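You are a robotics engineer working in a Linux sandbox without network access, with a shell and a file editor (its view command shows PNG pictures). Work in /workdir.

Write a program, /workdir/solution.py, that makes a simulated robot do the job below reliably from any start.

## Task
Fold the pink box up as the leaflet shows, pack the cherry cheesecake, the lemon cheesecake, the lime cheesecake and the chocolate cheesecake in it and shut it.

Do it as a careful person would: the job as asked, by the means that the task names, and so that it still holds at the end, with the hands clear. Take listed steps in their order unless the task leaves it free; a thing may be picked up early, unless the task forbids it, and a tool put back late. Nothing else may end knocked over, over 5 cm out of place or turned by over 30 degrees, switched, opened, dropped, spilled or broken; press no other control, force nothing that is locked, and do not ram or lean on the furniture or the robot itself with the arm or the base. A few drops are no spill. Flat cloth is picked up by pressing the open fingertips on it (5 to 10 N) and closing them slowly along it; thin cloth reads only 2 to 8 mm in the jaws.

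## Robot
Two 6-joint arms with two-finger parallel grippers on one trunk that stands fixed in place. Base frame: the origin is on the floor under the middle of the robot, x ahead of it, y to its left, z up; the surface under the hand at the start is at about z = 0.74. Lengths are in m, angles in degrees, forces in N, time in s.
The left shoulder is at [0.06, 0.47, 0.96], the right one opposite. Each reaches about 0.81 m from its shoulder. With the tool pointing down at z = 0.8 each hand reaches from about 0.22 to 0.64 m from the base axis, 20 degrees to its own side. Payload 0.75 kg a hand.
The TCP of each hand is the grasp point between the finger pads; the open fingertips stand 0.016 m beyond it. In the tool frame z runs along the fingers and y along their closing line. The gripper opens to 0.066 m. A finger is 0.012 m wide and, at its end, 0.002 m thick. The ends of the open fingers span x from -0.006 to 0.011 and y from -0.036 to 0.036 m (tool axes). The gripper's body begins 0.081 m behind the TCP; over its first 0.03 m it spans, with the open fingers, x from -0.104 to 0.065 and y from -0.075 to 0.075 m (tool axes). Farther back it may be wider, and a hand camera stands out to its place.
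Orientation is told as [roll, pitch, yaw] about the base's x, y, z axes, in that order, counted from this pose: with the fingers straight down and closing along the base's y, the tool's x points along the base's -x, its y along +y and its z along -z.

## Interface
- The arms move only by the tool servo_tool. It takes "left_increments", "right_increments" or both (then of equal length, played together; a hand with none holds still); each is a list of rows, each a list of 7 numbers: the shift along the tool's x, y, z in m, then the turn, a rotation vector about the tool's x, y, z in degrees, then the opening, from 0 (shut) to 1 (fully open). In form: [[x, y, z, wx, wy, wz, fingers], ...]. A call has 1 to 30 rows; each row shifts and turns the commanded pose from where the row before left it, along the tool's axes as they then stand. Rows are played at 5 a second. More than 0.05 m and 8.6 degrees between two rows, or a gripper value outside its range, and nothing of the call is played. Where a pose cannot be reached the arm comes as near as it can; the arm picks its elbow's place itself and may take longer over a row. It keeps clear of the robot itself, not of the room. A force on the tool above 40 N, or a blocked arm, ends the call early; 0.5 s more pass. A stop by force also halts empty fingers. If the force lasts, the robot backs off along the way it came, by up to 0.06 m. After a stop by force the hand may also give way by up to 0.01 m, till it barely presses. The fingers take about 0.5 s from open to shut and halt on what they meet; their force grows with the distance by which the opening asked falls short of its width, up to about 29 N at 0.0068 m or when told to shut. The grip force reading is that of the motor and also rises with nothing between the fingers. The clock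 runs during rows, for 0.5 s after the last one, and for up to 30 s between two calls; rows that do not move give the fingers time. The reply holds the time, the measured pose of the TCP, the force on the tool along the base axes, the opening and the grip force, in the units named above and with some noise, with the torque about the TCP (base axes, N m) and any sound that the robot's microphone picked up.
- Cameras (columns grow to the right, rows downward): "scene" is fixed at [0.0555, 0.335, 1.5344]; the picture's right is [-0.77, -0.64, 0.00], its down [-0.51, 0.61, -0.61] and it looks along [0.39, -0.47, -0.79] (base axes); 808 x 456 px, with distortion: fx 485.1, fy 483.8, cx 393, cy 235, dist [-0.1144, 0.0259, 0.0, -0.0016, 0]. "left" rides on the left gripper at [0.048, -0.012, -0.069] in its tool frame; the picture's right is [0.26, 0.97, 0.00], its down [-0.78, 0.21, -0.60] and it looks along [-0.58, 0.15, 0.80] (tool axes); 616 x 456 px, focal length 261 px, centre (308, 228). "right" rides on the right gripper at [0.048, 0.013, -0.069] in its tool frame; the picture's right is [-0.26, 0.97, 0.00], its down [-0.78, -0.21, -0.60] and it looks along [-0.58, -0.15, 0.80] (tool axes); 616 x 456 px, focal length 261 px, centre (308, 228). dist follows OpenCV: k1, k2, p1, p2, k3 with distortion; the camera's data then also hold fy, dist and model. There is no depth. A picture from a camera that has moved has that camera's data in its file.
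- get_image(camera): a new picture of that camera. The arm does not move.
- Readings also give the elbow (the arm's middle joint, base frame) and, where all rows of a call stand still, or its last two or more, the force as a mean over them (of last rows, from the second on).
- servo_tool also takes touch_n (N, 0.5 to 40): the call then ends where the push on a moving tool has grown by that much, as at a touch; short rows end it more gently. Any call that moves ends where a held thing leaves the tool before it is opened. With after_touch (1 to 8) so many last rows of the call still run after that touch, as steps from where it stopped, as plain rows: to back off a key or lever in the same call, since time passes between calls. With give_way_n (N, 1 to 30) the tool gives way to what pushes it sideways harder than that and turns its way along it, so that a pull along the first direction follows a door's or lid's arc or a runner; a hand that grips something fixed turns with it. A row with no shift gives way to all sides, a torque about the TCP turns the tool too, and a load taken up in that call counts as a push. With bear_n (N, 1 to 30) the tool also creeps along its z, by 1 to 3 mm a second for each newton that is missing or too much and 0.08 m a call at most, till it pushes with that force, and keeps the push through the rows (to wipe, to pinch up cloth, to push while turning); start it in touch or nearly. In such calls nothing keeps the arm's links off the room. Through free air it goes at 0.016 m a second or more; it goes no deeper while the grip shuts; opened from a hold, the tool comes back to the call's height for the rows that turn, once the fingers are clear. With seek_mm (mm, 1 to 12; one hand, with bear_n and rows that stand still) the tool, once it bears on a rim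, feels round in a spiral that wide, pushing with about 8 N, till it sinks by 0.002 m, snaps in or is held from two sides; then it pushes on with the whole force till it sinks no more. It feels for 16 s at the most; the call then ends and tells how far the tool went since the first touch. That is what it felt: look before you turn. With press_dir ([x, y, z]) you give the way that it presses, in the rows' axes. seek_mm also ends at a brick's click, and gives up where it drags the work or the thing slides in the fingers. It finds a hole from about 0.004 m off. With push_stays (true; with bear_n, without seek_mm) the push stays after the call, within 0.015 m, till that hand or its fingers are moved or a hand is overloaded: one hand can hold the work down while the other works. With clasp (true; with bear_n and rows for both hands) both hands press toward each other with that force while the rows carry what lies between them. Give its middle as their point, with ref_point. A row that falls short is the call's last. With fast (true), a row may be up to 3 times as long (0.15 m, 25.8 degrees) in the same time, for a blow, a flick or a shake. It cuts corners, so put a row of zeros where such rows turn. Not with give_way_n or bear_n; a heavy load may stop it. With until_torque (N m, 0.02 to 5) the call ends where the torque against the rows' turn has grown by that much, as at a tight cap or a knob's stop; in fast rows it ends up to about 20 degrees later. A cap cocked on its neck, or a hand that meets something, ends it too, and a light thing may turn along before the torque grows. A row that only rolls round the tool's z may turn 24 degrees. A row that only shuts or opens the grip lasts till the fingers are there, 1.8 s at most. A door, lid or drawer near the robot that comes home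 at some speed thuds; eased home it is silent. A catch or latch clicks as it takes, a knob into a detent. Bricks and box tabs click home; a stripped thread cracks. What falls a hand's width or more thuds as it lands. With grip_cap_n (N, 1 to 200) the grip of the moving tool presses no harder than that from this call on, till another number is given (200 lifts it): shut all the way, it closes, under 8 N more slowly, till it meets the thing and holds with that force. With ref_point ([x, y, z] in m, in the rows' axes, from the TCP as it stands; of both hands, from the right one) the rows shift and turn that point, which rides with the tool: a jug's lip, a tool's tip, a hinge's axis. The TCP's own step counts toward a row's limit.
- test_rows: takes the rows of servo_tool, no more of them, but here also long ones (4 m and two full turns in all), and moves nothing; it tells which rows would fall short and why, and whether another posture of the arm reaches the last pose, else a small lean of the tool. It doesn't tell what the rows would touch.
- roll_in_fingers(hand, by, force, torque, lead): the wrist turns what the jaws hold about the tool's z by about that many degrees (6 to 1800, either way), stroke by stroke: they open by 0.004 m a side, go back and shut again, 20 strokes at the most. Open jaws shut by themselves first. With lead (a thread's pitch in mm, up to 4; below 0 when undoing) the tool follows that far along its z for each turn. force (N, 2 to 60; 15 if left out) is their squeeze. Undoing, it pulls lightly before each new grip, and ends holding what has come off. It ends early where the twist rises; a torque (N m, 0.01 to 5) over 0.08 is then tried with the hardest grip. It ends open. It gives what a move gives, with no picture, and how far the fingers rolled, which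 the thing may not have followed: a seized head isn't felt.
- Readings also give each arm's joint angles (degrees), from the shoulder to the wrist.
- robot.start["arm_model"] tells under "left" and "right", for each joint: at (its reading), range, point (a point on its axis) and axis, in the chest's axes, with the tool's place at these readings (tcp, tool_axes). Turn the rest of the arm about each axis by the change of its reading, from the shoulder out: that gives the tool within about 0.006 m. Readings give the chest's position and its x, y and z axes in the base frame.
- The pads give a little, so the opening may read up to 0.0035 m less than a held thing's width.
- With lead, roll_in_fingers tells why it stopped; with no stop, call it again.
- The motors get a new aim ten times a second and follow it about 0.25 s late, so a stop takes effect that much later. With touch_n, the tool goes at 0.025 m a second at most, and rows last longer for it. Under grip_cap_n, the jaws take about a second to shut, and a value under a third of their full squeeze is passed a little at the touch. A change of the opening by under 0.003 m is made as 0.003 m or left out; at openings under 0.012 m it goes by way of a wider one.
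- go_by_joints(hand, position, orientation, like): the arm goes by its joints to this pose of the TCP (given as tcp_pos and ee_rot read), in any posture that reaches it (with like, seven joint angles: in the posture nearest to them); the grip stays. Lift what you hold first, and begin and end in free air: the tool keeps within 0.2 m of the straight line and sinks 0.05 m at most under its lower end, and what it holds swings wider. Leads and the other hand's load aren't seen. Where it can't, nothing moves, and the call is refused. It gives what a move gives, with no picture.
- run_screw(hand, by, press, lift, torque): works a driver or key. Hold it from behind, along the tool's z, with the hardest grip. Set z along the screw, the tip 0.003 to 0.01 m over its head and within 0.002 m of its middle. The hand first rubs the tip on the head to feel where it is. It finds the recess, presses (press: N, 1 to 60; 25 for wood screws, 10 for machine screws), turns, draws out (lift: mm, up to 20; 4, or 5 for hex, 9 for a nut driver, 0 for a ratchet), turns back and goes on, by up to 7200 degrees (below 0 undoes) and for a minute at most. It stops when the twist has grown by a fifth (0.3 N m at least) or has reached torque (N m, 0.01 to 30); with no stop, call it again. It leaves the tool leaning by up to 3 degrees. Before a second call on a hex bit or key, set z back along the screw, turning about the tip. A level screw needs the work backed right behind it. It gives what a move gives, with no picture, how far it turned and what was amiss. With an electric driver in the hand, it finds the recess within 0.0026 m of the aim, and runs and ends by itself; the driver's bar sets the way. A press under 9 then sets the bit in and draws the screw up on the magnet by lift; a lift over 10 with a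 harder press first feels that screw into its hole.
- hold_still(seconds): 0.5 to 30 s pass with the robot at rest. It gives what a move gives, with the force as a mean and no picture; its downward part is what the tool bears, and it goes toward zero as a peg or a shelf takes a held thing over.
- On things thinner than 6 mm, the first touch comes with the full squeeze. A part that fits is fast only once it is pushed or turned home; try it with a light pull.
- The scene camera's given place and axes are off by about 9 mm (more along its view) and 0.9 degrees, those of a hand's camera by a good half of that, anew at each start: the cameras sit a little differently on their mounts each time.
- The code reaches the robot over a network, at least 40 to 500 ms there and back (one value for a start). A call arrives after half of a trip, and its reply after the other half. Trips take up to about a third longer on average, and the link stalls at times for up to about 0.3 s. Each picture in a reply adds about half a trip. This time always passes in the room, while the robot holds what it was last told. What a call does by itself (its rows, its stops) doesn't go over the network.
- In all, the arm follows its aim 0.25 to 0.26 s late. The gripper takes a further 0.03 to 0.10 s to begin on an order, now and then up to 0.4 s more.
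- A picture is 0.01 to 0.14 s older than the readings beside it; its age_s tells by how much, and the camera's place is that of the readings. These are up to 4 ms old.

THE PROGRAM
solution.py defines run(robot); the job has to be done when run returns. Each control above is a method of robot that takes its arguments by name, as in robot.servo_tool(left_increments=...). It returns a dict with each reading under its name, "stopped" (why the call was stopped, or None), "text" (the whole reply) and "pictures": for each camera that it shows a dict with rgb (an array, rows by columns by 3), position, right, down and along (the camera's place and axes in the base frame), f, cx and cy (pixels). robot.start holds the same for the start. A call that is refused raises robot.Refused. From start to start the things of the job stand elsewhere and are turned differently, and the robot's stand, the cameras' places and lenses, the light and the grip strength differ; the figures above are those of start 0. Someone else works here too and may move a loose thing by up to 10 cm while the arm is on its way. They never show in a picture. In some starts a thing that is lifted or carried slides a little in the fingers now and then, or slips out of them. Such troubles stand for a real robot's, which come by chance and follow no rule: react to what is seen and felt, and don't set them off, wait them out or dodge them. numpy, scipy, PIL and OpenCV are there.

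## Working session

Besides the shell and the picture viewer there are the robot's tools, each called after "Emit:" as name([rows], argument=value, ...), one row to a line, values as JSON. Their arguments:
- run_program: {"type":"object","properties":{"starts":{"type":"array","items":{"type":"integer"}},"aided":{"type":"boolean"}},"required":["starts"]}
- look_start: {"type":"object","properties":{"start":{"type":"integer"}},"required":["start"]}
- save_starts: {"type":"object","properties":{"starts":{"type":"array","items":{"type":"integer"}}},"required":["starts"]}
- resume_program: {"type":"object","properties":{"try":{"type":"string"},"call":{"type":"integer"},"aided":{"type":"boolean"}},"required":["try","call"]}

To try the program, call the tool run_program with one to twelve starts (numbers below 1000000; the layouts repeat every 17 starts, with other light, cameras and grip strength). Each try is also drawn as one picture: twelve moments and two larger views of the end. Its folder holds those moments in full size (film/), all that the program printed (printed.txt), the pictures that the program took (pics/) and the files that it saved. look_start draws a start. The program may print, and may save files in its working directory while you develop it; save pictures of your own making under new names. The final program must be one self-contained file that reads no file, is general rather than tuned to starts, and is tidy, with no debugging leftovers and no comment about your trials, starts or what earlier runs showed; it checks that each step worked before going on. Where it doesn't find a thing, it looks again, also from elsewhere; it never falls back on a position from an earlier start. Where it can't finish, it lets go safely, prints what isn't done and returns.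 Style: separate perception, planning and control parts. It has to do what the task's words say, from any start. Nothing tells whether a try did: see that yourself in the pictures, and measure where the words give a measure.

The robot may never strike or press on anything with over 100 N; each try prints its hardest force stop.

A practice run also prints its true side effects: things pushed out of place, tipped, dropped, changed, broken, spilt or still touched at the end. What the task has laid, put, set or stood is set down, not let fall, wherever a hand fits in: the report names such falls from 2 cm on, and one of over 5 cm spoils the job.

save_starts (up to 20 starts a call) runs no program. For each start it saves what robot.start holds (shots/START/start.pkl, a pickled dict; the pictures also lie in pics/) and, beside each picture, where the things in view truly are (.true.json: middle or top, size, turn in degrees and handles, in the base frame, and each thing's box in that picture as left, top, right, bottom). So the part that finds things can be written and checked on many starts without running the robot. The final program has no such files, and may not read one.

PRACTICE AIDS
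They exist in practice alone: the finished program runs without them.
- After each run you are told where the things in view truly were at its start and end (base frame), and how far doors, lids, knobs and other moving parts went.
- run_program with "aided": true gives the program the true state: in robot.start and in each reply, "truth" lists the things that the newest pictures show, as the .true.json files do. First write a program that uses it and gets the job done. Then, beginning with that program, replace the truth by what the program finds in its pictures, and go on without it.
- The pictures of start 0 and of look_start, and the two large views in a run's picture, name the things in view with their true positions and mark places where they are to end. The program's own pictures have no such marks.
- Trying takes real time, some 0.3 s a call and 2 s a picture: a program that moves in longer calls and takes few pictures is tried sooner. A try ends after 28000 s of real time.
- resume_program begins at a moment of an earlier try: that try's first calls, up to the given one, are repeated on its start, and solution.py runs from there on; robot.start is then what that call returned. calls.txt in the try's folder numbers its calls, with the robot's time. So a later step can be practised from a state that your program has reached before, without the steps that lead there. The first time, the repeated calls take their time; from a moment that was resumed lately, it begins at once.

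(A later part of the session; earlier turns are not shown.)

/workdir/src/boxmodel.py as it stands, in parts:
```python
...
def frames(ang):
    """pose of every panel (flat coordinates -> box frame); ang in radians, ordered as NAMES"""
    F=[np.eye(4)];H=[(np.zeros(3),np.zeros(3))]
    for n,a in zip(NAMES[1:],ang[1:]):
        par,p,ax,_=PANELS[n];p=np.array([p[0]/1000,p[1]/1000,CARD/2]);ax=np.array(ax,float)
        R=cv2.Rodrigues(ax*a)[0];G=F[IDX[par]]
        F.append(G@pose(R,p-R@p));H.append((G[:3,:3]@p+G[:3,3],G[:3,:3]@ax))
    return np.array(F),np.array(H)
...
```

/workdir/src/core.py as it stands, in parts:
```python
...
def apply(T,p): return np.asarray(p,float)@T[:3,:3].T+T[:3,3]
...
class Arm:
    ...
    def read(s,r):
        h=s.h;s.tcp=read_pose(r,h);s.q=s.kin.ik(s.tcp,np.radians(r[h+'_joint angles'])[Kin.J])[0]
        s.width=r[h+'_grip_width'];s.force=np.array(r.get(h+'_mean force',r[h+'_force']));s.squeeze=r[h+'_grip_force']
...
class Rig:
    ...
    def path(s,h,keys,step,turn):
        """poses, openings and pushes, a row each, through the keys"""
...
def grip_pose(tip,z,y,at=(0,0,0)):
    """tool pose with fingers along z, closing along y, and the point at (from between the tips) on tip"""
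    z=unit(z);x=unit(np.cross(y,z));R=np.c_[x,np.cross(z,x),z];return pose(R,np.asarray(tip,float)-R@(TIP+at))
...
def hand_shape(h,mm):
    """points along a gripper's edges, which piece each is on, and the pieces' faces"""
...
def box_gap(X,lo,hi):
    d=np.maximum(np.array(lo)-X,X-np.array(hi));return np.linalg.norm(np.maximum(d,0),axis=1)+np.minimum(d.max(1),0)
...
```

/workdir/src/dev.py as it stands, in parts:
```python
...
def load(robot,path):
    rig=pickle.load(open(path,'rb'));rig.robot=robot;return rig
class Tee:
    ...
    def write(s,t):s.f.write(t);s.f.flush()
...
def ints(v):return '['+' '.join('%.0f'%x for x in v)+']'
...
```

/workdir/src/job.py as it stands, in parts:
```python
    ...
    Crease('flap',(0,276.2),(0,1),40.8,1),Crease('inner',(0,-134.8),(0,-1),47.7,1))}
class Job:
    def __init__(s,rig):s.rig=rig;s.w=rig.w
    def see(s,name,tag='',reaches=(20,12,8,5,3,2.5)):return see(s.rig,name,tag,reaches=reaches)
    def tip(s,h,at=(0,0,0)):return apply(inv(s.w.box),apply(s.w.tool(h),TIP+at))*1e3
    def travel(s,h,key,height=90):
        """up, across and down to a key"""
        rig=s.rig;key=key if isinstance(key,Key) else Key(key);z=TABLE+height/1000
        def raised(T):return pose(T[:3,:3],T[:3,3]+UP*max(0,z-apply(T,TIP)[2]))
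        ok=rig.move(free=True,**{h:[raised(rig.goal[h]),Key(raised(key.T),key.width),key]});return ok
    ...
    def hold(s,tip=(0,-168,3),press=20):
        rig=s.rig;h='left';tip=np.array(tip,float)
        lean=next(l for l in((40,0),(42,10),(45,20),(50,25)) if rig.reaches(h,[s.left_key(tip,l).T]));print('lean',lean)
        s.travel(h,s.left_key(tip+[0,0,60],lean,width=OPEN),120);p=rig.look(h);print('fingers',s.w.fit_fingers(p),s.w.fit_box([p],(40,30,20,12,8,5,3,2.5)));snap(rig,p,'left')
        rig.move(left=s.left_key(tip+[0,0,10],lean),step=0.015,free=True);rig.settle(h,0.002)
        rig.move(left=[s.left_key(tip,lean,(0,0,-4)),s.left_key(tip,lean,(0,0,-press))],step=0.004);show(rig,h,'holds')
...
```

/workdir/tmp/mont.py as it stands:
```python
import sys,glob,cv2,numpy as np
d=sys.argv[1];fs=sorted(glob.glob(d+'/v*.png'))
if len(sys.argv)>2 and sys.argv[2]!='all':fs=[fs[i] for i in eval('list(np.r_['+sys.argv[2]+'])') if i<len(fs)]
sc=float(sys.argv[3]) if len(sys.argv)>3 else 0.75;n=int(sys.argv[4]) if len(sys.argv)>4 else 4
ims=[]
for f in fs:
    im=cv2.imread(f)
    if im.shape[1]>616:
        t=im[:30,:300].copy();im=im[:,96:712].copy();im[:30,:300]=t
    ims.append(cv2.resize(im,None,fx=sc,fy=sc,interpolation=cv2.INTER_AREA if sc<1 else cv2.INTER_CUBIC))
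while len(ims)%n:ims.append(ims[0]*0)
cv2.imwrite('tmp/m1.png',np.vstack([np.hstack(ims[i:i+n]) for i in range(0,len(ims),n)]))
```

View /workdir/tmp/m1.png

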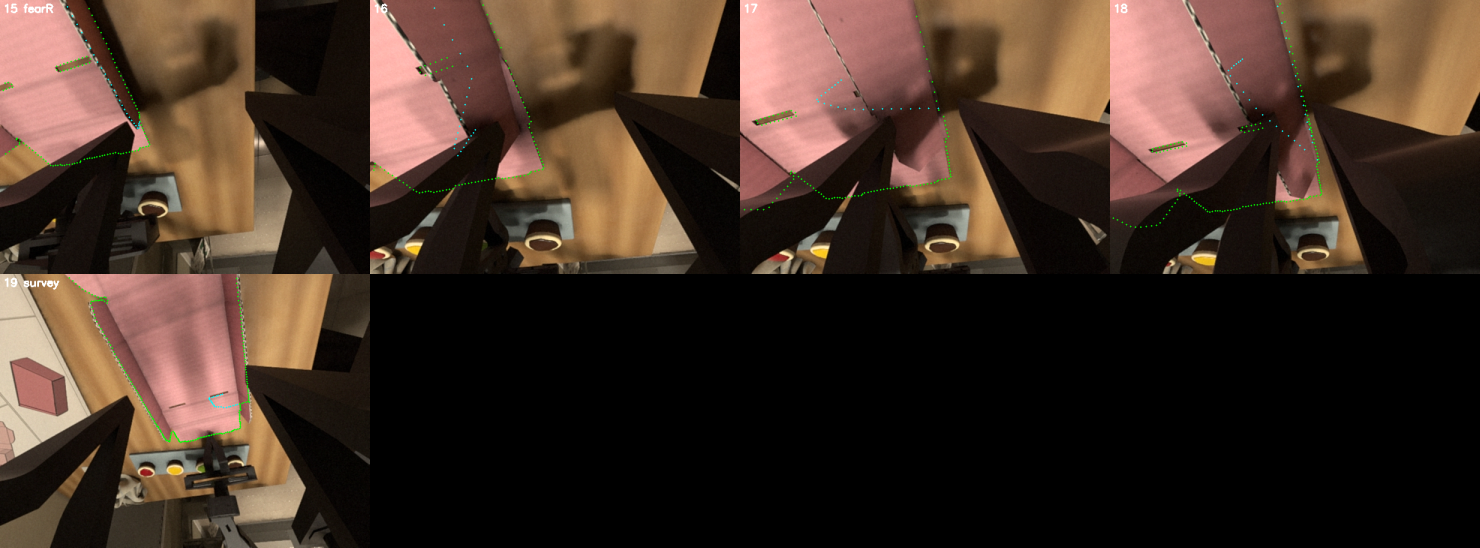

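```bash
cd /workdir; python3 - <<'E'
s=open('src/job.py').read()
s=s.replace("class Job:",'''class Grasp:
    """a hold on a panel's two faces: the fingertips' point and the fingers' direction in the flat blank (mm)"""
    def __init__(s,name,point,way,sign):
        s.name=name;s.local=grip_pose((point[0]/1000,point[1]/1000,CARD/2),(*way,0),(0,0,sign))
    def pose(s,box,ang,back=0,**deg):
        ang=ang.copy()
        for n,v in deg.items():ang[IDX[n]]=np.radians(v)
        return box@frames(ang)[0][IDX[s.name]]@s.local@pose(p=(0,0,-back/1000))
def ear_grasp(name,lean=0):
    sx=1 if name[-1]=='R' else -1;sy=-1 if name[0]=='f' else 1
    return Grasp(name,(sx*110,sy*116),(-sx*cosd(lean),sy*sind(lean)),sy)
class Job:''')
open('src/job.py','w').write(s)
E
cat > tmp/chk.py <<'E'
import sys;sys.path.insert(0,'/workdir/src')
import job;from job import *
import itertools
rig=load(None,'runs/022_start4/hold.pkl');j=Job(rig);w=rig.w;w.x[BX:BX+2]=0.365,-0.19;w.x[BX+3]=np.pi
def low(T):
    X=apply(inv(w.box)@T,hand_shape('left',0)[0])*1e3;return box_gap(X,(-300,-400,0),(300,-235,34)).min()
for n in('fearR','fearL','bearR','bearL'):
  for sg in(1,-1):
    g=ear_grasp(n);g.local=g.local@pose(rot([0,0,np.pi*(sg<0)]))
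    P=[g.pose(w.box,w.ang,**{n:e,'side'+n[-1]:90}) for e in range(0,151,15)];a=rig.arms['right']
    for q6 in(-2,2):
        q=np.r_[a.q[:5],q6];Q=[]
        for T in P:q,err=a.kin.ik(T,q);Q.append(np.degrees(q[5]) if err<1e-3 else 999)
        if max(Q)<999:print(n,sg,ints(Q),'cam out' if (P[0][:3,0]@w.box[:3,1])*(-1 if n[0]=='f' else 1)>0 else 'cam in');break
E
python3 tmp/chk.py
```

```text
fearR 1 [-29 -16 -2 12 25 39 53 67 82 97 112] cam in
fearL 1 [135 121 106 92 77 61 45 30 14 -3 -19] cam out
bearR 1 [126 110 94 79 65 51 37 24 11 -2 -15] cam in
bearL 1 [-67 -51 -35 -19 -2 14 30 46 62 78 93] cam out
```

```bash
cd /workdir; ls; wc -l src/*.py; cat solution.py; cat o.sh; cat src/base.py src/boxmodel.py
```

```text
o.sh
pics
runs
shots
solution.py
src
start0
tmp
   39 src/base.py
  145 src/boxmodel.py
  263 src/core.py
   42 src/dev.py
   25 src/exp1.py
  124 src/job.py
  638 total
import sys;sys.path.insert(0,'/workdir/src')
from job import *
def run(robot):
    rig=resume(robot,'/workdir/runs/018_start4/a.pkl');w=rig.w;j=Job(rig);h='right';goal=np.array([0.405,-0.19,np.pi])
    j.fold(CREASES['sideL'],138,20,72);j.slide(goal,'sideL');j.survey();save(rig,'sideL')
    j.fold(CREASES['sideR'],138,20,72);save(rig,'sideR');j.hold();save(rig,'hold')
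    for n in('fearR','fearL'):j.ear(n);j.survey((0,60,200))
#!/bin/bash
d=$(ls -d /workdir/runs/* | tail -1); cd /workdir; cut -c1-${W:-210} $d/out.txt; [ -n "$1" ] && python3 tmp/mont.py $d "$@"; true
import numpy as np, pickle, cv2, os, time
from scipy.spatial.transform import Rotation as Rot
DOWN=np.diag([-1.,1.,-1.])
sind=lambda a:np.sin(np.radians(a));cosd=lambda a:np.cos(np.radians(a));tand=lambda a:np.tan(np.radians(a))
def rot(v): return Rot.from_rotvec(v).as_matrix()
def rotvec(R): return Rot.from_matrix(R).as_rotvec()
def rpy2R(rpy): return Rot.from_euler('xyz',rpy,degrees=True).as_matrix()@DOWN
def pose(R=np.eye(3),p=(0,0,0)):
    T=np.eye(4);T[:3,:3]=R;T[:3,3]=p;return T
def inv(T): return pose(T[:3,:3].T,-T[:3,:3].T@T[:3,3])
def read_pose(r,h): return pose(rpy2R(r[h+'_ee_rot']),r[h+'_tcp_pos'])
def cam_pose(c):
    R=np.array([c['right'],c['down'],c['along']]).T
    u,_,v=np.linalg.svd(R); return pose(u@v,c['position'])
class Kin:
    J=[0,1,3,4,5,6]
    def __init__(s,st,h):
        m=st['arm_model'][h];C=pose(np.array(st['chest axes']).T,st['chest position'])
        C=pose(np.eye(3),[0,0,0.96])
        s.q0=np.radians(m['at'])[s.J];s.lim=np.radians(m['range'])[s.J]
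        s.pt=np.array(m['point'])[s.J]+C[:3,3];s.ax=np.array(m['axis'])[s.J];s.ax/=np.linalg.norm(s.ax,axis=1)[:,None]
        u,_,v=np.linalg.svd(np.array(m['tool_axes']).T)
        s.T0=C@pose(u@v,m['tcp'])
    def fk(s,q,jac=False):
        T=np.eye(4);A=[];P=[]
        for a,p,d in zip(s.ax,s.pt,q-s.q0):
            A.append(T[:3,:3]@a);P.append(T[:3,:3]@p+T[:3,3]);R=cv2.Rodrigues(a*d)[0];T=T@pose(R,p-R@p)
        T=T@s.T0
        if not jac:return T
        A=np.array(A);P=np.array(P)
        return T,np.vstack([np.cross(A,T[:3,3]-P).T,A.T]),P
    def ik(s,T,q):
        q=q.copy()
        for _ in range(60):
            F,J,_p=s.fk(q,True);e=np.r_[T[:3,3]-F[:3,3],cv2.Rodrigues(T[:3,:3]@F[:3,:3].T)[0].ravel()]
            if np.abs(e).max()<1e-6:break
            d=np.linalg.solve(J.T@J+1e-6*np.eye(6),J.T@e);q+=d*min(1,0.3/np.abs(d).max())
            q=np.clip(q,s.lim[:,0],s.lim[:,1])
        return q,np.abs(e).max()
from base import *
CARD=0.003
def _mirror(half): return half+[(-x,y) for x,y in half[::-1]]
def _panels():
    """name -> (parent, hinge point, hinge axis, convex pieces), flat, in mm"""
    P={'base':(None,(0,0),(0,0,0),[_mirror([(81.5,-79),(81.5,79)])]),
       'front':('base',(0,-79),(-1,0,0),[_mirror([(83,-128.3),(83,-79)])]),
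       'top':('front',(0,-128.3),(-1,0,0),[_mirror([(79.5,-134.8),(79.5,-128.3)])]),
       'inner':('top',(0,-134.8),(-1,0,0),[_mirror([(76.5,-182.5),(79.5,-134.8)])]+
                [[(s*29,-182.5),(s*30,-185.7),(s*60,-185.7),(s*61,-182.5)] for s in(1,-1)]),
       'back':('base',(0,79),(1,0,0),[_mirror([(81.5,79),(81.5,128.3)])]),
       'lid':('back',(0,128.3),(1,0,0),[_mirror([(77.1,128.3),(77.1,276.2)])]),
       'flap':('lid',(0,276.2),(1,0,0),[_mirror([(72,276.2),(60.5,317)])])}
    for s,n in((1,'R'),(-1,'L')):
        f=lambda q:[[(s*x,y) for x,y in q]]
        P['side'+n]=('base',(s*81.5,0),(0,-s,0),f([(81.5,-75.75),(130.7,-75.75),(130.7,75.75),(81.5,75.75)]))
        P['fear'+n]=('side'+n,(0,-75.75),(-1,0,0),f([(85,-75.75),(85,-135.5),(119,-135.5),(129,-116),(129,-75.75)]))
        P['bear'+n]=('side'+n,(0,75.75),(1,0,0),f([(85,75.75),(129,75.75),(129,114),(119,133),(85,133)]))
        P['wing'+n]=('lid',(s*77.1,0),(0,-s,0),f([(77.1,135.5),(85,137),(92,142),(103,154),(117.5,181),(117.5,254),(77.1,269.5)]))
    return P
PANELS=_panels();NAMES=list(PANELS);IDX={n:i for i,n in enumerate(NAMES)}
SLOTS=[[(s*26.5,-75),(s*63,-75),(s*63,-70),(s*26.5,-70)] for s in(1,-1)]
def _ccw(q):
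    q=np.array(q,float)/1000
    return q if np.sum(q[:,0]*np.roll(q[:,1],-1)-q[:,1]*np.roll(q[:,0],-1))>0 else q[::-1]
def _chain(n): return [] if PANELS[n][0] is None else _chain(PANELS[n][0])+[IDX[n]]
MOVES=np.array([[j in _chain(n) for j in range(len(NAMES))] for n in NAMES],float)
def build():
    global PIECES,EDGE
    PIECES=[];rows=[]
    for i,n in enumerate(NAMES):
        for q,hole in [(q,False) for q in PANELS[n][3]]+[(q,True) for q in SLOTS if n=='base']:
            q=_ccw(q);d=np.roll(q,-1,0)-q;L=np.linalg.norm(d,axis=1);d/=L[:,None];out=np.c_[d[:,1],-d[:,0],0*L]
            if not hole:
                PIECES.append((i,np.vstack([out,[0,0,1],[0,0,-1]]),np.r_[np.sum(out[:,:2]*q,1),CARD,0],q))
            for a,e,l,o in zip(q,d,L,out):
                k=max(1,int(l/0.004))
                for t in (np.arange(k)+.5)/k*l:
                    for z,f in((0,-1),(CARD,1)): rows.append([i,*(a+e*t),z,*e,0,*(-o if hole else o),f,hole])
    EDGE=np.array(rows)
build()
def frames(ang):
    """pose of every panel (flat coordinates -> box frame); ang in radians, ordered as NAMES"""
    F=[np.eye(4)];H=[(np.zeros(3),np.zeros(3))]
    for n,a in zip(NAMES[1:],ang[1:]):
        par,p,ax,_=PANELS[n];p=np.array([p[0]/1000,p[1]/1000,CARD/2]);ax=np.array(ax,float)
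        R=cv2.Rodrigues(ax*a)[0];G=F[IDX[par]]
        F.append(G@pose(R,p-R@p));H.append((G[:3,:3]@p+G[:3,3],G[:3,:3]@ax))
    return np.array(F),np.array(H)
def angles(**deg):
    a=np.zeros(len(NAMES))
    for k,v in deg.items():a[IDX[k]]=np.radians(v)
    return a
def cast(F,eye,dirs):
    """depth factor and panel of the first hit of each ray (inf, -1 for none)"""
    best=np.full(len(dirs),np.inf);who=np.full(len(dirs),-1)
    for i,N,c,_ in PIECES:
        Nw=N@F[i,:3,:3].T;gap=c-Nw@(eye-F[i,:3,3]);den=dirs@Nw.T
        den[np.abs(den)<1e-12]=1e-12;t=gap/den
        lo=np.where(den<0,t,0).max(1);hi=np.where(den>0,t,np.inf).min(1)
        hit=(lo<hi)&(lo<best);best[hit]=lo[hit];who[hit]=i
    return best,who
class Picture:
    def __init__(s,c):
        s.rgb=np.asarray(c['rgb'],np.float32);s.given=cam_pose(c);s.h,s.w=s.rgb.shape[:2]
        s.f=np.array([c['f'],c.get('fy',c['f'])]);s.c=np.array([c['cx'],c['cy']])-0.5
        s.dist=np.array(c['dist'],float) if c.get('dist') is not None else None
        s.soft=cv2.GaussianBlur(s.rgb,(0,0),0.7)
        b=cv2.GaussianBlur(s.rgb,(0,0),1.0);L=np.log(b+4)
        s.pink=L[...,0]+L[...,2]-2*L[...,1];s.lum=b[...,0]
    def pixel(s,X):
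        x=X[...,:2]/np.maximum(X[...,2:],1e-3)
        if s.dist is not None:
            k1,k2,p1,p2,k3=s.dist;r=np.minimum(np.sum(x*x,-1),2.0);a,b=x[...,0],x[...,1]
            x=x*(1+k1*r+k2*r*r+k3*r**3)[...,None]+np.stack([2*p1*a*b+p2*(r+2*a*a),p1*(r+2*b*b)+2*p2*a*b],-1)
        return x*s.f+s.c
    def ray(s,uv):
        x=(np.asarray(uv,float)-s.c)/s.f
        if s.dist is not None: x=cv2.undistortPoints(x.reshape(-1,1,2),np.eye(3),s.dist).reshape(x.shape)
        return np.concatenate([x,np.ones(x.shape[:-1]+(1,))],-1)
    def at(s,img,uv):
        m=uv.reshape(len(uv),-1,2).astype(np.float32)
        o=cv2.remap(img,m[...,0],m[...,1],cv2.INTER_LINEAR,borderMode=cv2.BORDER_REPLICATE)
        return o.reshape(uv.shape[:-1]+img.shape[2:])
    def inside(s,uv,m=2): return (uv[...,0]>m)&(uv[...,1]>m)&(uv[...,0]<s.w-1-m)&(uv[...,1]<s.h-1-m)
def contours(pic,C,ang):
    """visible outline points of the card as seen by a camera at C (box frame)"""
    F,H=frames(ang);k=EDGE[:,0].astype(int);R=F[k,:3,:3];eye=C[:3,3]
    X=np.einsum('nij,nj->ni',R,EDGE[:,1:4])+F[k,:3,3];E=np.einsum('nij,nj->ni',R,EDGE[:,4:7])
    O=np.einsum('nij,nj->ni',R,EDGE[:,7:10]);N=R[:,:,2]*EDGE[:,10:11];V=eye-X
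    keep=np.sum(N*V,1)>0
    Xc=-V@C[:3,:3];uv=pic.pixel(Xc);keep&=(Xc[:,2]>0.03)&pic.inside(uv,4)&(np.abs(Xc[:,:2]).max(1)<1.3*Xc[:,2])
    X,E,O,N,V,k,Xc,uv,hole=(a[keep] for a in(X,E,O,N,V,k,Xc,uv,EDGE[:,11]>0))
    m=np.cross(V,E);m/=np.linalg.norm(m,axis=1)[:,None]+1e-12;m*=np.sign(np.sum(m*O,1))[:,None]
    t=pic.pixel(Xc+1e-4*E@C[:3,:3])-uv;tl=np.linalg.norm(t,axis=1)+1e-12;n=np.c_[t[:,1],-t[:,0]]/tl[:,None]
    gain=np.sum(n*(pic.pixel(Xc+1e-4*m@C[:3,:3])-uv),1)/1e-4;n*=np.sign(gain)[:,None];gain=np.abs(gain)+1e-6
    rim=np.clip(-np.sum(m*N,1),0,1)*CARD*gain
    d=np.vstack([-V,-V+m*((1.0+rim)/gain)[:,None],-V+m*((3.0+rim)/gain)[:,None]]);dep,who=cast(F,eye,d);dep=dep.reshape(3,-1);who=who.reshape(3,-1)
    dist=np.linalg.norm(V,axis=1);clear=(1-dep[0])*dist<0.0007
    outer=(who[1]<0)&(who[2]<0)|hole&(who[2]==0)&(gain>900)
    step=~outer&~hole&((np.minimum(dep[1],dep[2])-1)*dist>0.006)&(who[1]>=0)&(who[2]>=0)
    ok=clear&(outer|step)&(tl*gain**-1/1e-4>0.25)
    return dict(X=X[ok],m=m[ok],n=n[ok],uv=uv[ok],gain=gain[ok],k=k[ok],outer=outer[ok],H=H,dist=dist[ok])
def search(pic,c,reach,level):
    """offset (px) of the picture's edge from each outline point, and its weight"""
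    s=np.arange(-reach-3,reach+3.01,0.5);uv=c['uv'][:,None]+s[None,:,None]*c['n'][:,None]
    if not len(uv):return np.zeros(0),np.zeros(0)
    pk=pic.at(pic.pink,uv);lum=pic.at(pic.lum,uv);col=pic.at(pic.soft,uv);good=pic.inside(uv,1)&(lum>level[1])
    i=np.arange(6,len(s)-6);both=good[:,i-5]&good[:,i+5]&good[:,i]
    near=np.exp(-0.5*(s[i]/(reach*0.8))**2)
    drop=np.clip(pk[:,i-3]-pk[:,i+3],0,None)*(pk[:,i-5]>level[0])*(pk[:,i+5]<level[0]-0.08)*both
    g=np.log(lum+4);g2=np.log(col[...,0]+4);jump=np.abs(g2[:,i-2]-g2[:,i+2])*(pk[:,i-5]>level[0])*(pk[:,i+5]>level[0])*both
    score=np.where(c['outer'][:,None],drop,jump);j=np.argmax(score*near,1);r=np.arange(len(j));best=score[r,j];j=j+6
    a,b=col[r,j-5],col[r,j+5];w=col[r[:,None],j[:,None]+np.arange(-5,6)]
    mix=np.einsum('nsc,nc->ns',w-b[:,None],a-b)/(np.sum((a-b)**2,1)[:,None]+1e-6)
    mix=np.clip(mix,0,1);off=s[j-5]+0.5*(mix.sum(1)-0.5)
    off=np.where(c['outer'],off,s[j])
    weight=np.where(c['outer'],best>0.12,0.5*(best>0.05))
    return off,weight
def levels(pic):
    """pinkness above which a pixel is card, and brightness below which it is the robot"""
    lit=pic.lum>0.3*np.percentile(pic.lum,90)
    v=pic.pink[lit];h,e=np.histogram(v,np.arange(0.2,0.56,0.02));peak=e[np.argmax(h)]+0.01
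    card=lit&(np.abs(pic.pink-peak)<0.06)
    return peak-0.13,0.25*np.median(pic.lum[card]) if card.any() else 30
def refine(pic,C,ang,free=(),reaches=(12,8,5,3,2,2),prior=None):
    """camera pose in the box frame and fold angles that put the outline on the picture's edges"""
    C=C.copy();ang=ang.copy();level=levels(pic);fi=[IDX[n] for n in free];C0=C.copy();a0=ang.copy()
    W=np.diag(1/np.r_[[0.03]*3,[0.15]*3,[0.5]*len(fi)]**2)
    for reach in reaches:
        c=contours(pic,C,ang);off,w=search(pic,c,reach,level)
        J=np.c_[-c['m'],-np.cross(c['X']-C[:3,3],c['m'])]
        for j in fi: J=np.c_[J,np.sum(np.cross(c['H'][j,1],c['X']-c['H'][j,0])*c['m'],1)*MOVES[c['k'],j]]
        J=J*c['gain'][:,None];d=np.zeros(J.shape[1]);now=np.r_[C[:3,3]-C0[:3,3],rotvec(C[:3,:3]@C0[:3,:3].T),(ang-a0)[fi]]
        for it in range(6):
            r=off-J@d;u=w/(1+(r/(reach/4*(2 if it==0 else 1)))**2)**2
            A=J.T@(J*u[:,None])+W;d=np.linalg.solve(A,J.T@(u*off)-W@now)
        C[:3,3]+=d[:3];C[:3,:3]=rot(d[3:6])@C[:3,:3];ang[fi]+=d[6:]
    r=off-J@d
    return C,ang,dict(c=c,r=r,w=w,n=int(np.sum((w>0)&(np.abs(r)<1))),of=len(r),rms=float(np.sqrt(np.mean(r[(w>0)&(np.abs(r)<1.5)]**2))),cov=np.linalg.inv(A))
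def draw(pic,C,ang,z=2,fit=None):
    o=cv2.resize(np.clip(pic.rgb[...,::-1]*1.15,0,255).astype(np.uint8),None,fx=z,fy=z,interpolation=cv2.INTER_CUBIC)
    c=contours(pic,C,ang)
    for uv,ou in zip(c['uv'],c['outer']): cv2.circle(o,tuple(((uv+.5)*z-.5).round().astype(int)),1,(0,255,0) if ou else (255,255,0),-1)
    return o
```

```bash
cd /workdir; cat src/core.py
```

```text
from boxmodel import *
HANDS=('left','right');TABLE=0.74;OPEN=0.066
TIP=np.array([0.0025,0,0.016])
def unit(v): v=np.asarray(v,float);return v/np.linalg.norm(v)
def apply(T,p): return np.asarray(p,float)@T[:3,:3].T+T[:3,3]
def cuboid(x,y,z): return np.array([(a,b,c) for a in x for b in y for c in z],float)/1000
def hand_parts(h,width):
    """convex pieces of a gripper in its tool frame"""
    blade=np.vstack([cuboid((-2.4,7.4),(0,1.8),(16,)),cuboid((-24,29),(5,25),(-44,))])
    heel=np.vstack([cuboid((-24,29),(5,25),(-44,)),cuboid((-20,25),(5,34),(-80,))])
    P=[(p+[0,width/2,0])*[1,s,1] for s in(1,-1) for p in(blade,heel)];y=13 if h=='right' else -13
    return P+[cuboid((-24,28),(-75,75),(-81,-118)),cuboid((40,65),(y-11,y+11),(-66,-88)),cuboid((-108,-55),(-23,23),(-95,-150)),cuboid((-36,26),(-26,26),(-118,-215))]
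STIFF=np.array([165.,210,300,80,150,13])
class Arm:
    """kinematics by the readings, the commanded pose, and the joints' play"""
    def __init__(s,st,h):
        s.h=h;s.kin=Kin(st,h);s.cmd=read_pose(st,h);s.q=s.kin.q0.copy();s.grip=1.0;s.read(st)
        s.aim=s.q.copy();s.way=np.zeros(6);s.mount=inv(s.tcp)@cam_pose(st['pictures'][h]);s.push=np.zeros(6)
        s.fr=np.radians(np.r_[0,1.25,0.35,0,0,0,0.17,1.1,0.47,0.15,0.25,0.18,2.0,1.7])
        s.frP=np.diag(np.radians(np.r_[0.03,0.25,0.2,0.1,0.1,0.05,0.05,0.25,0.12,0.05,0.08,0.05,1,0.5])**2)
    def read(s,r):
        h=s.h;s.tcp=read_pose(r,h);s.q=s.kin.ik(s.tcp,np.radians(r[h+'_joint angles'])[Kin.J])[0]
        s.width=r[h+'_grip_width'];s.force=np.array(r.get(h+'_mean force',r[h+'_force']));s.squeeze=r[h+'_grip_force']
    def play(s,q,way):
        """matrix that takes the sag and friction figures to (reading - command) of each joint"""
        P=s.kin.fk(q,True)[2];far=np.hypot(*(P[4]-P[1])[:2])-0.45
        A=np.c_[np.eye(6),-np.diag(way),np.zeros((6,2))];A[1,12:]=far,-way[1]*far
        return A
    def command(s,q,push):
        """pose to command so that the joints come to q and the tool pushes with this wrench"""
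        s.way=np.clip(s.way+(q-s.aim)/np.radians(0.12),-1,1);s.aim=q;s.push=push
        size=np.linalg.norm(push[:3]);way=s.way*(1-0.5*min(1,size/18))
        J=s.kin.fk(q,True)[1];rub=np.linalg.lstsq(J.T,STIFF*((s.play(q,0*way)-s.play(q,way))@s.fr),rcond=1e-3)[0]
        if size>1:push=push*min(1,max(10,31-rub[:3]@push[:3]/size)/size)
        return s.kin.fk(q-s.play(q,way)@s.fr+J.T@push/STIFF)
    def learn(s,moved):
        qc,err=s.kin.ik(s.cmd,s.q);short=(s.aim-s.q)*s.way>np.radians(0.05)
        use=(np.abs(s.way)>0.99)&((moved*s.way>np.radians(0.3))|short)
        if err>1e-4 or not use.any():return
        A=s.play(s.q,s.way)[use];r=(s.q-qc)[use]-A@s.fr
        if np.abs(r).max()>np.radians(2.0):return
        s.frP+=np.diag(np.radians(np.r_[.01,.06,.04,.02,.02,.02,.01,.05,.03,.01,.01,.01,0,0])**2)
        K=s.frP@A.T@np.linalg.inv(A@s.frP@A.T+np.diag(np.radians([.06,.15,.15,.1,.1,.15])[use]**2))
        s.fr+=K@r;s.frP-=K@A@s.frP
SL={'left':0,'right':18};SC=36;BX=42;AN=47
class World:
    """one Kalman filter for the arms' errors, the cameras' mounts, the box's pose and its folds"""
    WANDER=np.radians([0.25,0.25,0.3,0.45,0.45,0.4])
    def __init__(s,st,arms):
        s.arms=arms;n=AN+len(NAMES);s.x=np.zeros(n);s.x[BX+2]=TABLE
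        hand=np.r_[np.radians([1.5,1.2,1.2,3,3,3]),s.WANDER,0.004,0.004,0.007,[0.006]*3]
        s.P=np.diag(np.r_[hand,hand,[0.01]*3,[0.012]*3,0.03,0.03,0.0005,0.15,1e-5,[1e-4]*len(NAMES)]**2)
        s.seen={h:arms[h].q.copy() for h in HANDS};s.scene=cam_pose(st['pictures']['scene'])
    @property
    def ang(s):return s.x[AN:]
    @property
    def box(s):return pose(rot([0,0,s.x[BX+3]]),s.x[BX:BX+3])
    def deg(s,n):return float(np.degrees(s.ang[IDX[n]]))
    def offset(s,h,q):
        i=SL[h];return s.x[i:i+6]+s.x[i+6:i+12]*s.keep(h,q)
    def keep(s,h,q):return np.exp(-np.linalg.norm(q-s.seen[h])/1.2)
    def tool(s,h):
        a=s.arms[h];return a.kin.fk(a.q+s.offset(h,a.q))
    def drift(s,h):
        q=s.arms[h].q;k=s.keep(h,q);i=slice(SL[h]+6,SL[h]+12)
        s.x[i]*=k;s.P[i]*=k;s.P[:,i]*=k;s.P[i,i]+=np.diag(s.WANDER**2*(1-k*k)+np.radians(0.03)**2);s.seen[h]=q.copy()
    def loosen(s,i,sigma,value=None):
        s.P[i,i]+=sigma**2
        if value is not None:
            s.P[i]=0;s.P[:,i]=0;s.P[i,i]=sigma**2;s.x[i]=value
    def nudge(s,shift,turn):
        for i,v in((BX,shift),(BX+1,shift),(BX+3,turn)):s.loosen(i,v)
    def expect(s,n,deg,sigma):s.loosen(AN+IDX[n],np.radians(sigma),np.radians(deg))
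    def camera(s,name,q=None):
        """true pose of a camera, and its change with the state"""
        J=np.zeros((6,len(s.x)))
        if name=='scene':T,i=s.scene,SC
        else:
            a=s.arms[name];k=SL[name];F,Jq,P=a.kin.fk(q+s.x[k:k+6]+s.x[k+6:k+12],True);T=F@a.mount;i=k+12
        C=T@pose(rot(s.x[i+3:i+6]),s.x[i:i+3]);J[:3,i:i+3]=T[:3,:3];J[3:,i+3:i+6]=T[:3,:3]
        if name!='scene':J[:,k:k+6]=J[:,k+6:k+12]=np.vstack([np.cross(Jq[3:].T,C[:3,3]-P).T,Jq[3:]])
        return C,J
    def shot(s,name,c):
        pic=Picture(c);pic.name=name;pic.q=None;pic.level=levels(pic)
        if name!='scene':
            a=s.arms[name];pic.q=a.kin.ik(pic.given@inv(a.mount),a.q)[0];s.drift(name)
        C,_=s.camera(name,pic.q);m=np.zeros((pic.h,pic.w),np.uint8)
        for h in HANDS:
            T=inv(C)@s.tool(h)
            for part in hand_parts(h,s.arms[h].width)[:2 if False else 8]:
                X=apply(T,part)
                if h==name and len(part)==8 and X[:,2].min()<0.012:continue
                if X[:,2].min()>0.005:cv2.fillConvexPoly(m,cv2.convexHull(np.clip(pic.pixel(X),-3000,3000).astype(np.int32)),1)
        pic.robot=cv2.dilate(m,np.ones((5,5),np.uint8))>0;pic.lum=np.where(pic.robot&(pic.pink<pic.level[0]),0,pic.lum).astype(np.float32)
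        return pic
    def solve(s,measure,reaches,noise):
        """iterated robust update; measure(reach) gives the Jacobian, the offsets and the weights"""
        x0=s.x.copy();W=np.linalg.inv(s.P)
        for reach in reaches:
            J,off,w=measure(reach);d=np.zeros(len(x0));sig=max(noise,reach/5)
            for it in range(6):
                r=off-J@d;u=w/(1+(r/(reach/4*(2 if it==0 else 1)))**2)**2/sig**2
                A=J.T@(J*u[:,None])+W;d=np.linalg.solve(A,J.T@(u*off)-W@(s.x-x0))
            s.x+=d
        s.P=np.linalg.inv(A);s.P=(s.P+s.P.T)/2
        return off-J@d,w
    def fit_box(s,pics,reaches=(12,8,5,3,2.5)):
        def one(pic,reach):
            C,Jc=s.camera(pic.name,pic.q);B=s.box;c=contours(pic,inv(B)@C,s.ang);off,w=search(pic,c,reach,pic.level)
            X=apply(B,c['X']);m=c['m']@B[:3,:3].T;J=-np.c_[m,np.cross(X-C[:3,3],m)]@Jc
            J[:,BX:BX+3]=m;J[:,BX+3]=np.cross(X-B[:3,3],m)[:,2]
            J[:,AN:]=np.einsum('njc,nc->nj',np.cross(c['H'][None,:,1],c['X'][:,None]-c['H'][None,:,0]),c['m'])*MOVES[c['k']]
            pic.c_last=c;pic.open=pic.at(pic.lum,c['uv']+2*c['n'])>pic.level[1] if len(off) else w>0
            return J*c['gain'][:,None],off,w
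        r,w=s.solve(lambda reach:[np.concatenate(a) for a in zip(*(one(p,reach) for p in pics))],reaches,1.2)
        hit=(w>0)&(np.abs(r)<1.2);k=np.concatenate([p.c_last['k'] for p in pics]);op=np.concatenate([p.open&p.c_last['outer'] for p in pics])
        s.support={n:(int(np.sum(hit&(k==i))),int(np.sum((op|hit)&(k==i)))) for i,n in enumerate(NAMES)}
        return int(np.sum(hit&op)),int(op.sum())
    def fit_fingers(s,pic):
        h=pic.name;a=s.arms[h];i=SL[h]+12;X=[];D=[];O=[];mm=lambda x,y,z,g:np.array([x,g*(a.width*500+y),z])/1000
        for g in(1,-1):
            for p,q,t,o in(((7.4,FT,16),FO,np.linspace(.08,.75,14),(1,0,0)),((FB,0,16),FI,np.linspace(.08,1.2,18),(-1,-g,0)),((7.4,0,16),(FB,0,16),np.linspace(.25,.8,6),(0,-g,.3))):
                p,q=mm(*p,g),mm(*q,g);X+=list(p+t[:,None]*(q-p));D+=[q-p]*len(t);O+=[o]*len(t)
        X,D,O=np.array(X),np.array(D),np.array(O,float);red=pic.soft[...,0].copy()
        def view(m,Y):return pic.pixel(apply(inv(a.mount@pose(rot(m[3:]),m[:3])),Y))
        def measure(reach):
            m=s.x[i:i+6];u=view(m,X);t=view(m,X+0.01*D)-u;n=np.c_[t[:,1],-t[:,0]];n/=np.linalg.norm(n,axis=1)[:,None]
            n*=np.sign(np.sum(n*(view(m,X+1e-3*O)-u),1))[:,None]
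            st=np.arange(-reach-3,reach+3.01,.5);l=pic.at(red,u[:,None]+st[None,:,None]*n[:,None]);k=np.arange(6,len(st)-6)
            sc=np.log((l[:,k+4]+10)/(l[:,k-4]+10))*(l[:,k+4]>60);j=sc.argmax(1);r=np.arange(len(j));ok=sc[r,j]>.45;j+=6
            lo,hi=l[r,j-6],l[r,j+6];mix=np.clip((l[r[:,None],j[:,None]+np.arange(-6,7)]-hi[:,None])/(lo-hi+1e-6)[:,None],0,1)
            J=np.zeros((len(X),len(s.x)));J[:,i:i+6]=np.array([np.sum((view(m+e,X)-u)*n,1)/1e-6 for e in np.eye(6)*1e-6]).T
            return J,st[j-6]+.5*(mix.sum(1)-.5),ok*1.0
        r,w=s.solve(measure,(45,30,20,12,6,3),0.6)
        return float(np.mean((w>0)&(np.abs(r)<0.8)))
    def silhouette(s,pic,C,F,k=4):
        m=np.zeros((pic.h//k,pic.w//k),np.uint8);T=inv(C)@F
        for i,_,_,q in PIECES:
            X=q@T[i,:3,:2].T+T[i,:3,3]+T[i,:3,2]*CARD/2
            if X[:,2].max()>0.03:cv2.fillConvexPoly(m,np.clip((pic.pixel(X)+.5)/k*8-4,-3e4,3e4).astype(np.int32),1,shift=3)
        return m
    def evidence(s,pic,k=4):
        e=np.where(pic.lum<pic.level[1],0,np.where(pic.pink>pic.level[0],1,-1)).astype(np.float32)
        return cv2.resize(e,(pic.w//k,pic.h//k),interpolation=cv2.INTER_AREA)
    def find_box(s,pics,spread=(0.12,0.12,0.6)):
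        """coarse search of the box's place by its silhouette"""
        F=frames(s.ang)[0];V=[(p,s.camera(p.name,p.q)[0],s.evidence(p)) for p in pics];rng=np.random.default_rng(0)
        score=lambda b:sum(float(np.sum(e*s.silhouette(p,inv(pose(rot([0,0,b[2]]),[b[0],b[1],TABLE]))@C,F))) for p,C,e in V)
        B=s.x[[BX,BX+1,BX+3]]+rng.uniform(-1,1,(200,3))*spread;B[0]=s.x[[BX,BX+1,BX+3]];S=np.array([score(b) for b in B]);sp=np.array(spread)/3
        for it in range(9):
            top=np.argsort(-S)[:8];N=B[top][rng.integers(0,8,50)]+rng.normal(size=(50,3))*sp;sp*=0.65
            B=np.vstack([B[top],N]);S=np.r_[S[top],[score(b) for b in N]]
        for i,v,sg in zip((BX,BX+1,BX+3),B[np.argmax(S)],(0.03,0.03,0.15)):s.loosen(i,sg,v)
        return S.max()
FT,FB,FO,FI=1.75,-2.43,(15.43,19.41,-24),(-16.77,3.91,-24)
class Unreachable(Exception):pass
class Key:
    """a waypoint: true tool pose, jaw width (None keeps it), force to push with at a point of the tool"""
    def __init__(s,T,width=None,force=(0,0,0),at=(0,0,0),rows=0):
        s.T=T;s.width=width;s.push=np.r_[force,np.cross(T[:3,:3]@(TIP+at),force)];s.rows=rows
class Rig:
    def __init__(s,robot,st):
        s.robot=robot;s.arms={h:Arm(st,h) for h in HANDS};s.w=World(st,s.arms);s.last=st
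        s.goal={h:s.w.tool(h) for h in HANDS};s.calls=0;s.text=''
    def take(s,r):
        s.last=r;s.calls+=1
        for a in s.arms.values():a.read(r)
        extra=[l for l in r['text'].split('\n') if not l.startswith(('left_','right_','chest','t:','left joints','right joints','truth','stops so far'))]
        s.text+=' '.join(extra)
        if extra or r['stopped']:print('  !',r['t'],extra)
        if r['stopped']:
            for h in HANDS:s.resync(h)
    def resync(s,h):
        a=s.arms[h];a.cmd=a.tcp.copy();a.aim=a.q.copy();a.push=np.zeros(6);s.goal[h]=s.w.tool(h)
    def look(s,name):
        r=s.robot.get_image(camera=name);s.calls+=1;s.truth=r.get('truth')
        return s.w.shot(name,r['pictures'][name])
    def joints(s,h,T,q):
        q,err=s.arms[h].kin.ik(T,q+s.w.offset(h,q))
        if err>2e-3:raise Unreachable(f'{h} cannot reach {T[:3,3].round(3)} {err:.3f}')
        return q-s.w.offset(h,q)
    def reaches(s,h,poses,margin=6):
        """whether the arm can go through these poses with its joints well within their range"""
        a=s.arms[h];q=a.q
        try:
            for T in poses:
                q=s.joints(h,T,q);P=a.kin.fk(q,True)[2]
                if np.degrees(np.minimum(q-a.kin.lim[:,0],a.kin.lim[:,1]-q)).min()<margin or np.linalg.norm(P[4]-P[1])>0.59:return False
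        except Unreachable:return False
        return True
    def path(s,h,keys,step,turn):
        """poses, openings and pushes, a row each, through the keys"""
        a=s.arms[h];A,g0,p0=s.goal[h],a.grip,a.push;out=[]
        for key in keys:
            if not isinstance(key,Key):key=Key(key)
            B=key.T;g=g0 if key.width is None else key.width/OPEN
            u,v=apply(A,TIP),apply(B,TIP);rv=rotvec(B[:3,:3]@A[:3,:3].T)
            n=int(np.ceil(max(np.linalg.norm(v-u)/step,np.degrees(np.linalg.norm(rv))/turn,np.linalg.norm((key.push-p0)[:3])/6,key.rows,1)))
            for t in np.arange(1,n+1)/n:
                R=rot(rv*t)@A[:3,:3];out.append((pose(R,u+(v-u)*t-R@TIP),g,p0+(key.push-p0)*t))
            A,g0,p0=B,g,key.push
        return out
    def rows(s,h,path):
        a=s.arms[h];rows=[];Q=[a.aim]
        for T,g,push in path:Q.append(s.joints(h,T,Q[-1]))
        for (T,g,push),q in zip(path,Q[1:]):
            C=a.command(q,push);D=inv(a.cmd)@C;v=rotvec(D[:3,:3])
            k=int(max(np.linalg.norm(D[:3,3])/0.049,np.degrees(np.linalg.norm(v))/8.5))+1
            for i in range(k):rows.append([float(x) for x in(*(rot(-v*i/k)@D[:3,3]/k),*np.degrees(v/k),np.clip(g,0,1))])
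            a.cmd=C;a.grip=g;s.goal[h]=T
        return rows
    def move(s,step=0.03,turn=7,rest=1,free=False,opts={},**keys):
        q0={h:s.arms[h].q.copy() for h in keys};R={h:s.rows(h,s.path(h,k if isinstance(k,list) else [k],step,turn)) for h,k in keys.items()}
        n=max(map(len,R.values()))+rest
        for h in R:R[h]+=[[0.]*6+[float(np.clip(s.arms[h].grip,0,1))]]*(n-len(R[h]))
        for i in range(0,n,30):
            s.take(s.robot.servo_tool(**{h+'_increments':R[h][i:i+30] for h in R},**opts))
            if s.last['stopped']:return False
        if free:
            for h in R:s.arms[h].learn(s.arms[h].q-q0[h])
        return True
    def error(s,h):return apply(s.w.tool(h),TIP)-apply(s.goal[h],TIP)
    def rebase(s,h,T):
        """take T as the goal without counting the change as a movement of the joints"""
        a=s.arms[h];a.aim=s.joints(h,T,a.q);s.goal[h]=T
    def settle(s,h,tol=0.001,tries=3):
        """in free air: correct until the fingertips are at their goal"""
        for _ in range(tries):
            if np.linalg.norm(s.error(h))<tol:break
            s.arms[h].aim=s.arms[h].q.copy();s.move(free=True,**{h:s.goal[h]})
    def jump(s,h,T):
        """absolute move by joints; fixes the commanded pose"""
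        a=s.arms[h];q0=a.q.copy();a.aim=q0;q=s.joints(h,T,q0);C=a.command(q,np.zeros(6))
        s.take(s.robot.go_by_joints(hand=h,position=C[:3,3].tolist(),orientation=Rot.from_matrix(C[:3,:3]@DOWN).as_euler('xyz',degrees=True).tolist(),like=np.degrees(np.insert(q,2,0)).tolist()))
        if not s.last['stopped']:a.cmd=C;s.goal[h]=T;a.learn(a.q-q0)
def grip_pose(tip,z,y,at=(0,0,0)):
    """tool pose with fingers along z, closing along y, and the point at (from between the tips) on tip"""
    z=unit(z);x=unit(np.cross(y,z));R=np.c_[x,np.cross(z,x),z];return pose(R,np.asarray(tip,float)-R@(TIP+at))
from scipy.spatial import ConvexHull
import functools
@functools.lru_cache(maxsize=200)
def hand_shape(h,mm):
    """points along a gripper's edges, which piece each is on, and the pieces' faces"""
    pts=[];who=[];faces=[]
    for i,p in enumerate(hand_parts(h,mm/1000)):
        H=ConvexHull(p);faces.append(np.unique(H.equations.round(6),axis=0))
        for a,b in {tuple(sorted(e)) for t in H.simplices for e in((t[0],t[1]),(t[1],t[2]),(t[0],t[2]))}:
            e=np.linspace(p[a],p[b],int(np.linalg.norm(p[a]-p[b])/(0.008 if i in(0,2) else 0.015))+2);pts.append(e);who+=[i]*len(e)
    pts,k=np.unique(np.vstack(pts).round(5),axis=0,return_index=True)
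    return pts,np.array(who)[k],faces
def box_gap(X,lo,hi):
    d=np.maximum(np.array(lo)-X,X-np.array(hi));return np.linalg.norm(np.maximum(d,0),axis=1)+np.minimum(d.max(1),0)
def hand_gap(X,h,T,width):
    Y=apply(inv(T),X);return np.min([(Y@f[:,:3].T+f[:,3]).max(1) for f in hand_shape(h,round(width*1000))[2]],0)
def card_gap(X,F):
    """distance of the points from each panel"""
    g=np.full((len(NAMES),len(X)),np.inf)
    for i,N,c,_ in PIECES:g[i]=np.minimum(g[i],(apply(inv(F[i]),X)@N.T-c).max(1))
    return g
def gaps(rig,h,T,width=None):
    a=rig.arms[h];pts,who,_=hand_shape(h,round((a.width if width is None else width)*1000));X=apply(T,pts);o='left' if h=='right' else 'right'
    body=(who!=0)&(who!=2);cg=card_gap(apply(inv(rig.w.box),X[body]),frames(rig.w.ang)[0]).min(1)
    return dict(table=round(1e3*(X[body,2].min()-TABLE)),plat=round(1e3*box_gap(X,(-.3,-.6,0),(0.18,.6,.833)).min()),other=round(1e3*hand_gap(X,o,rig.goal[o],rig.arms[o].width).min()),card=(round(1e3*cg.min()),NAMES[cg.argmin()]))
```

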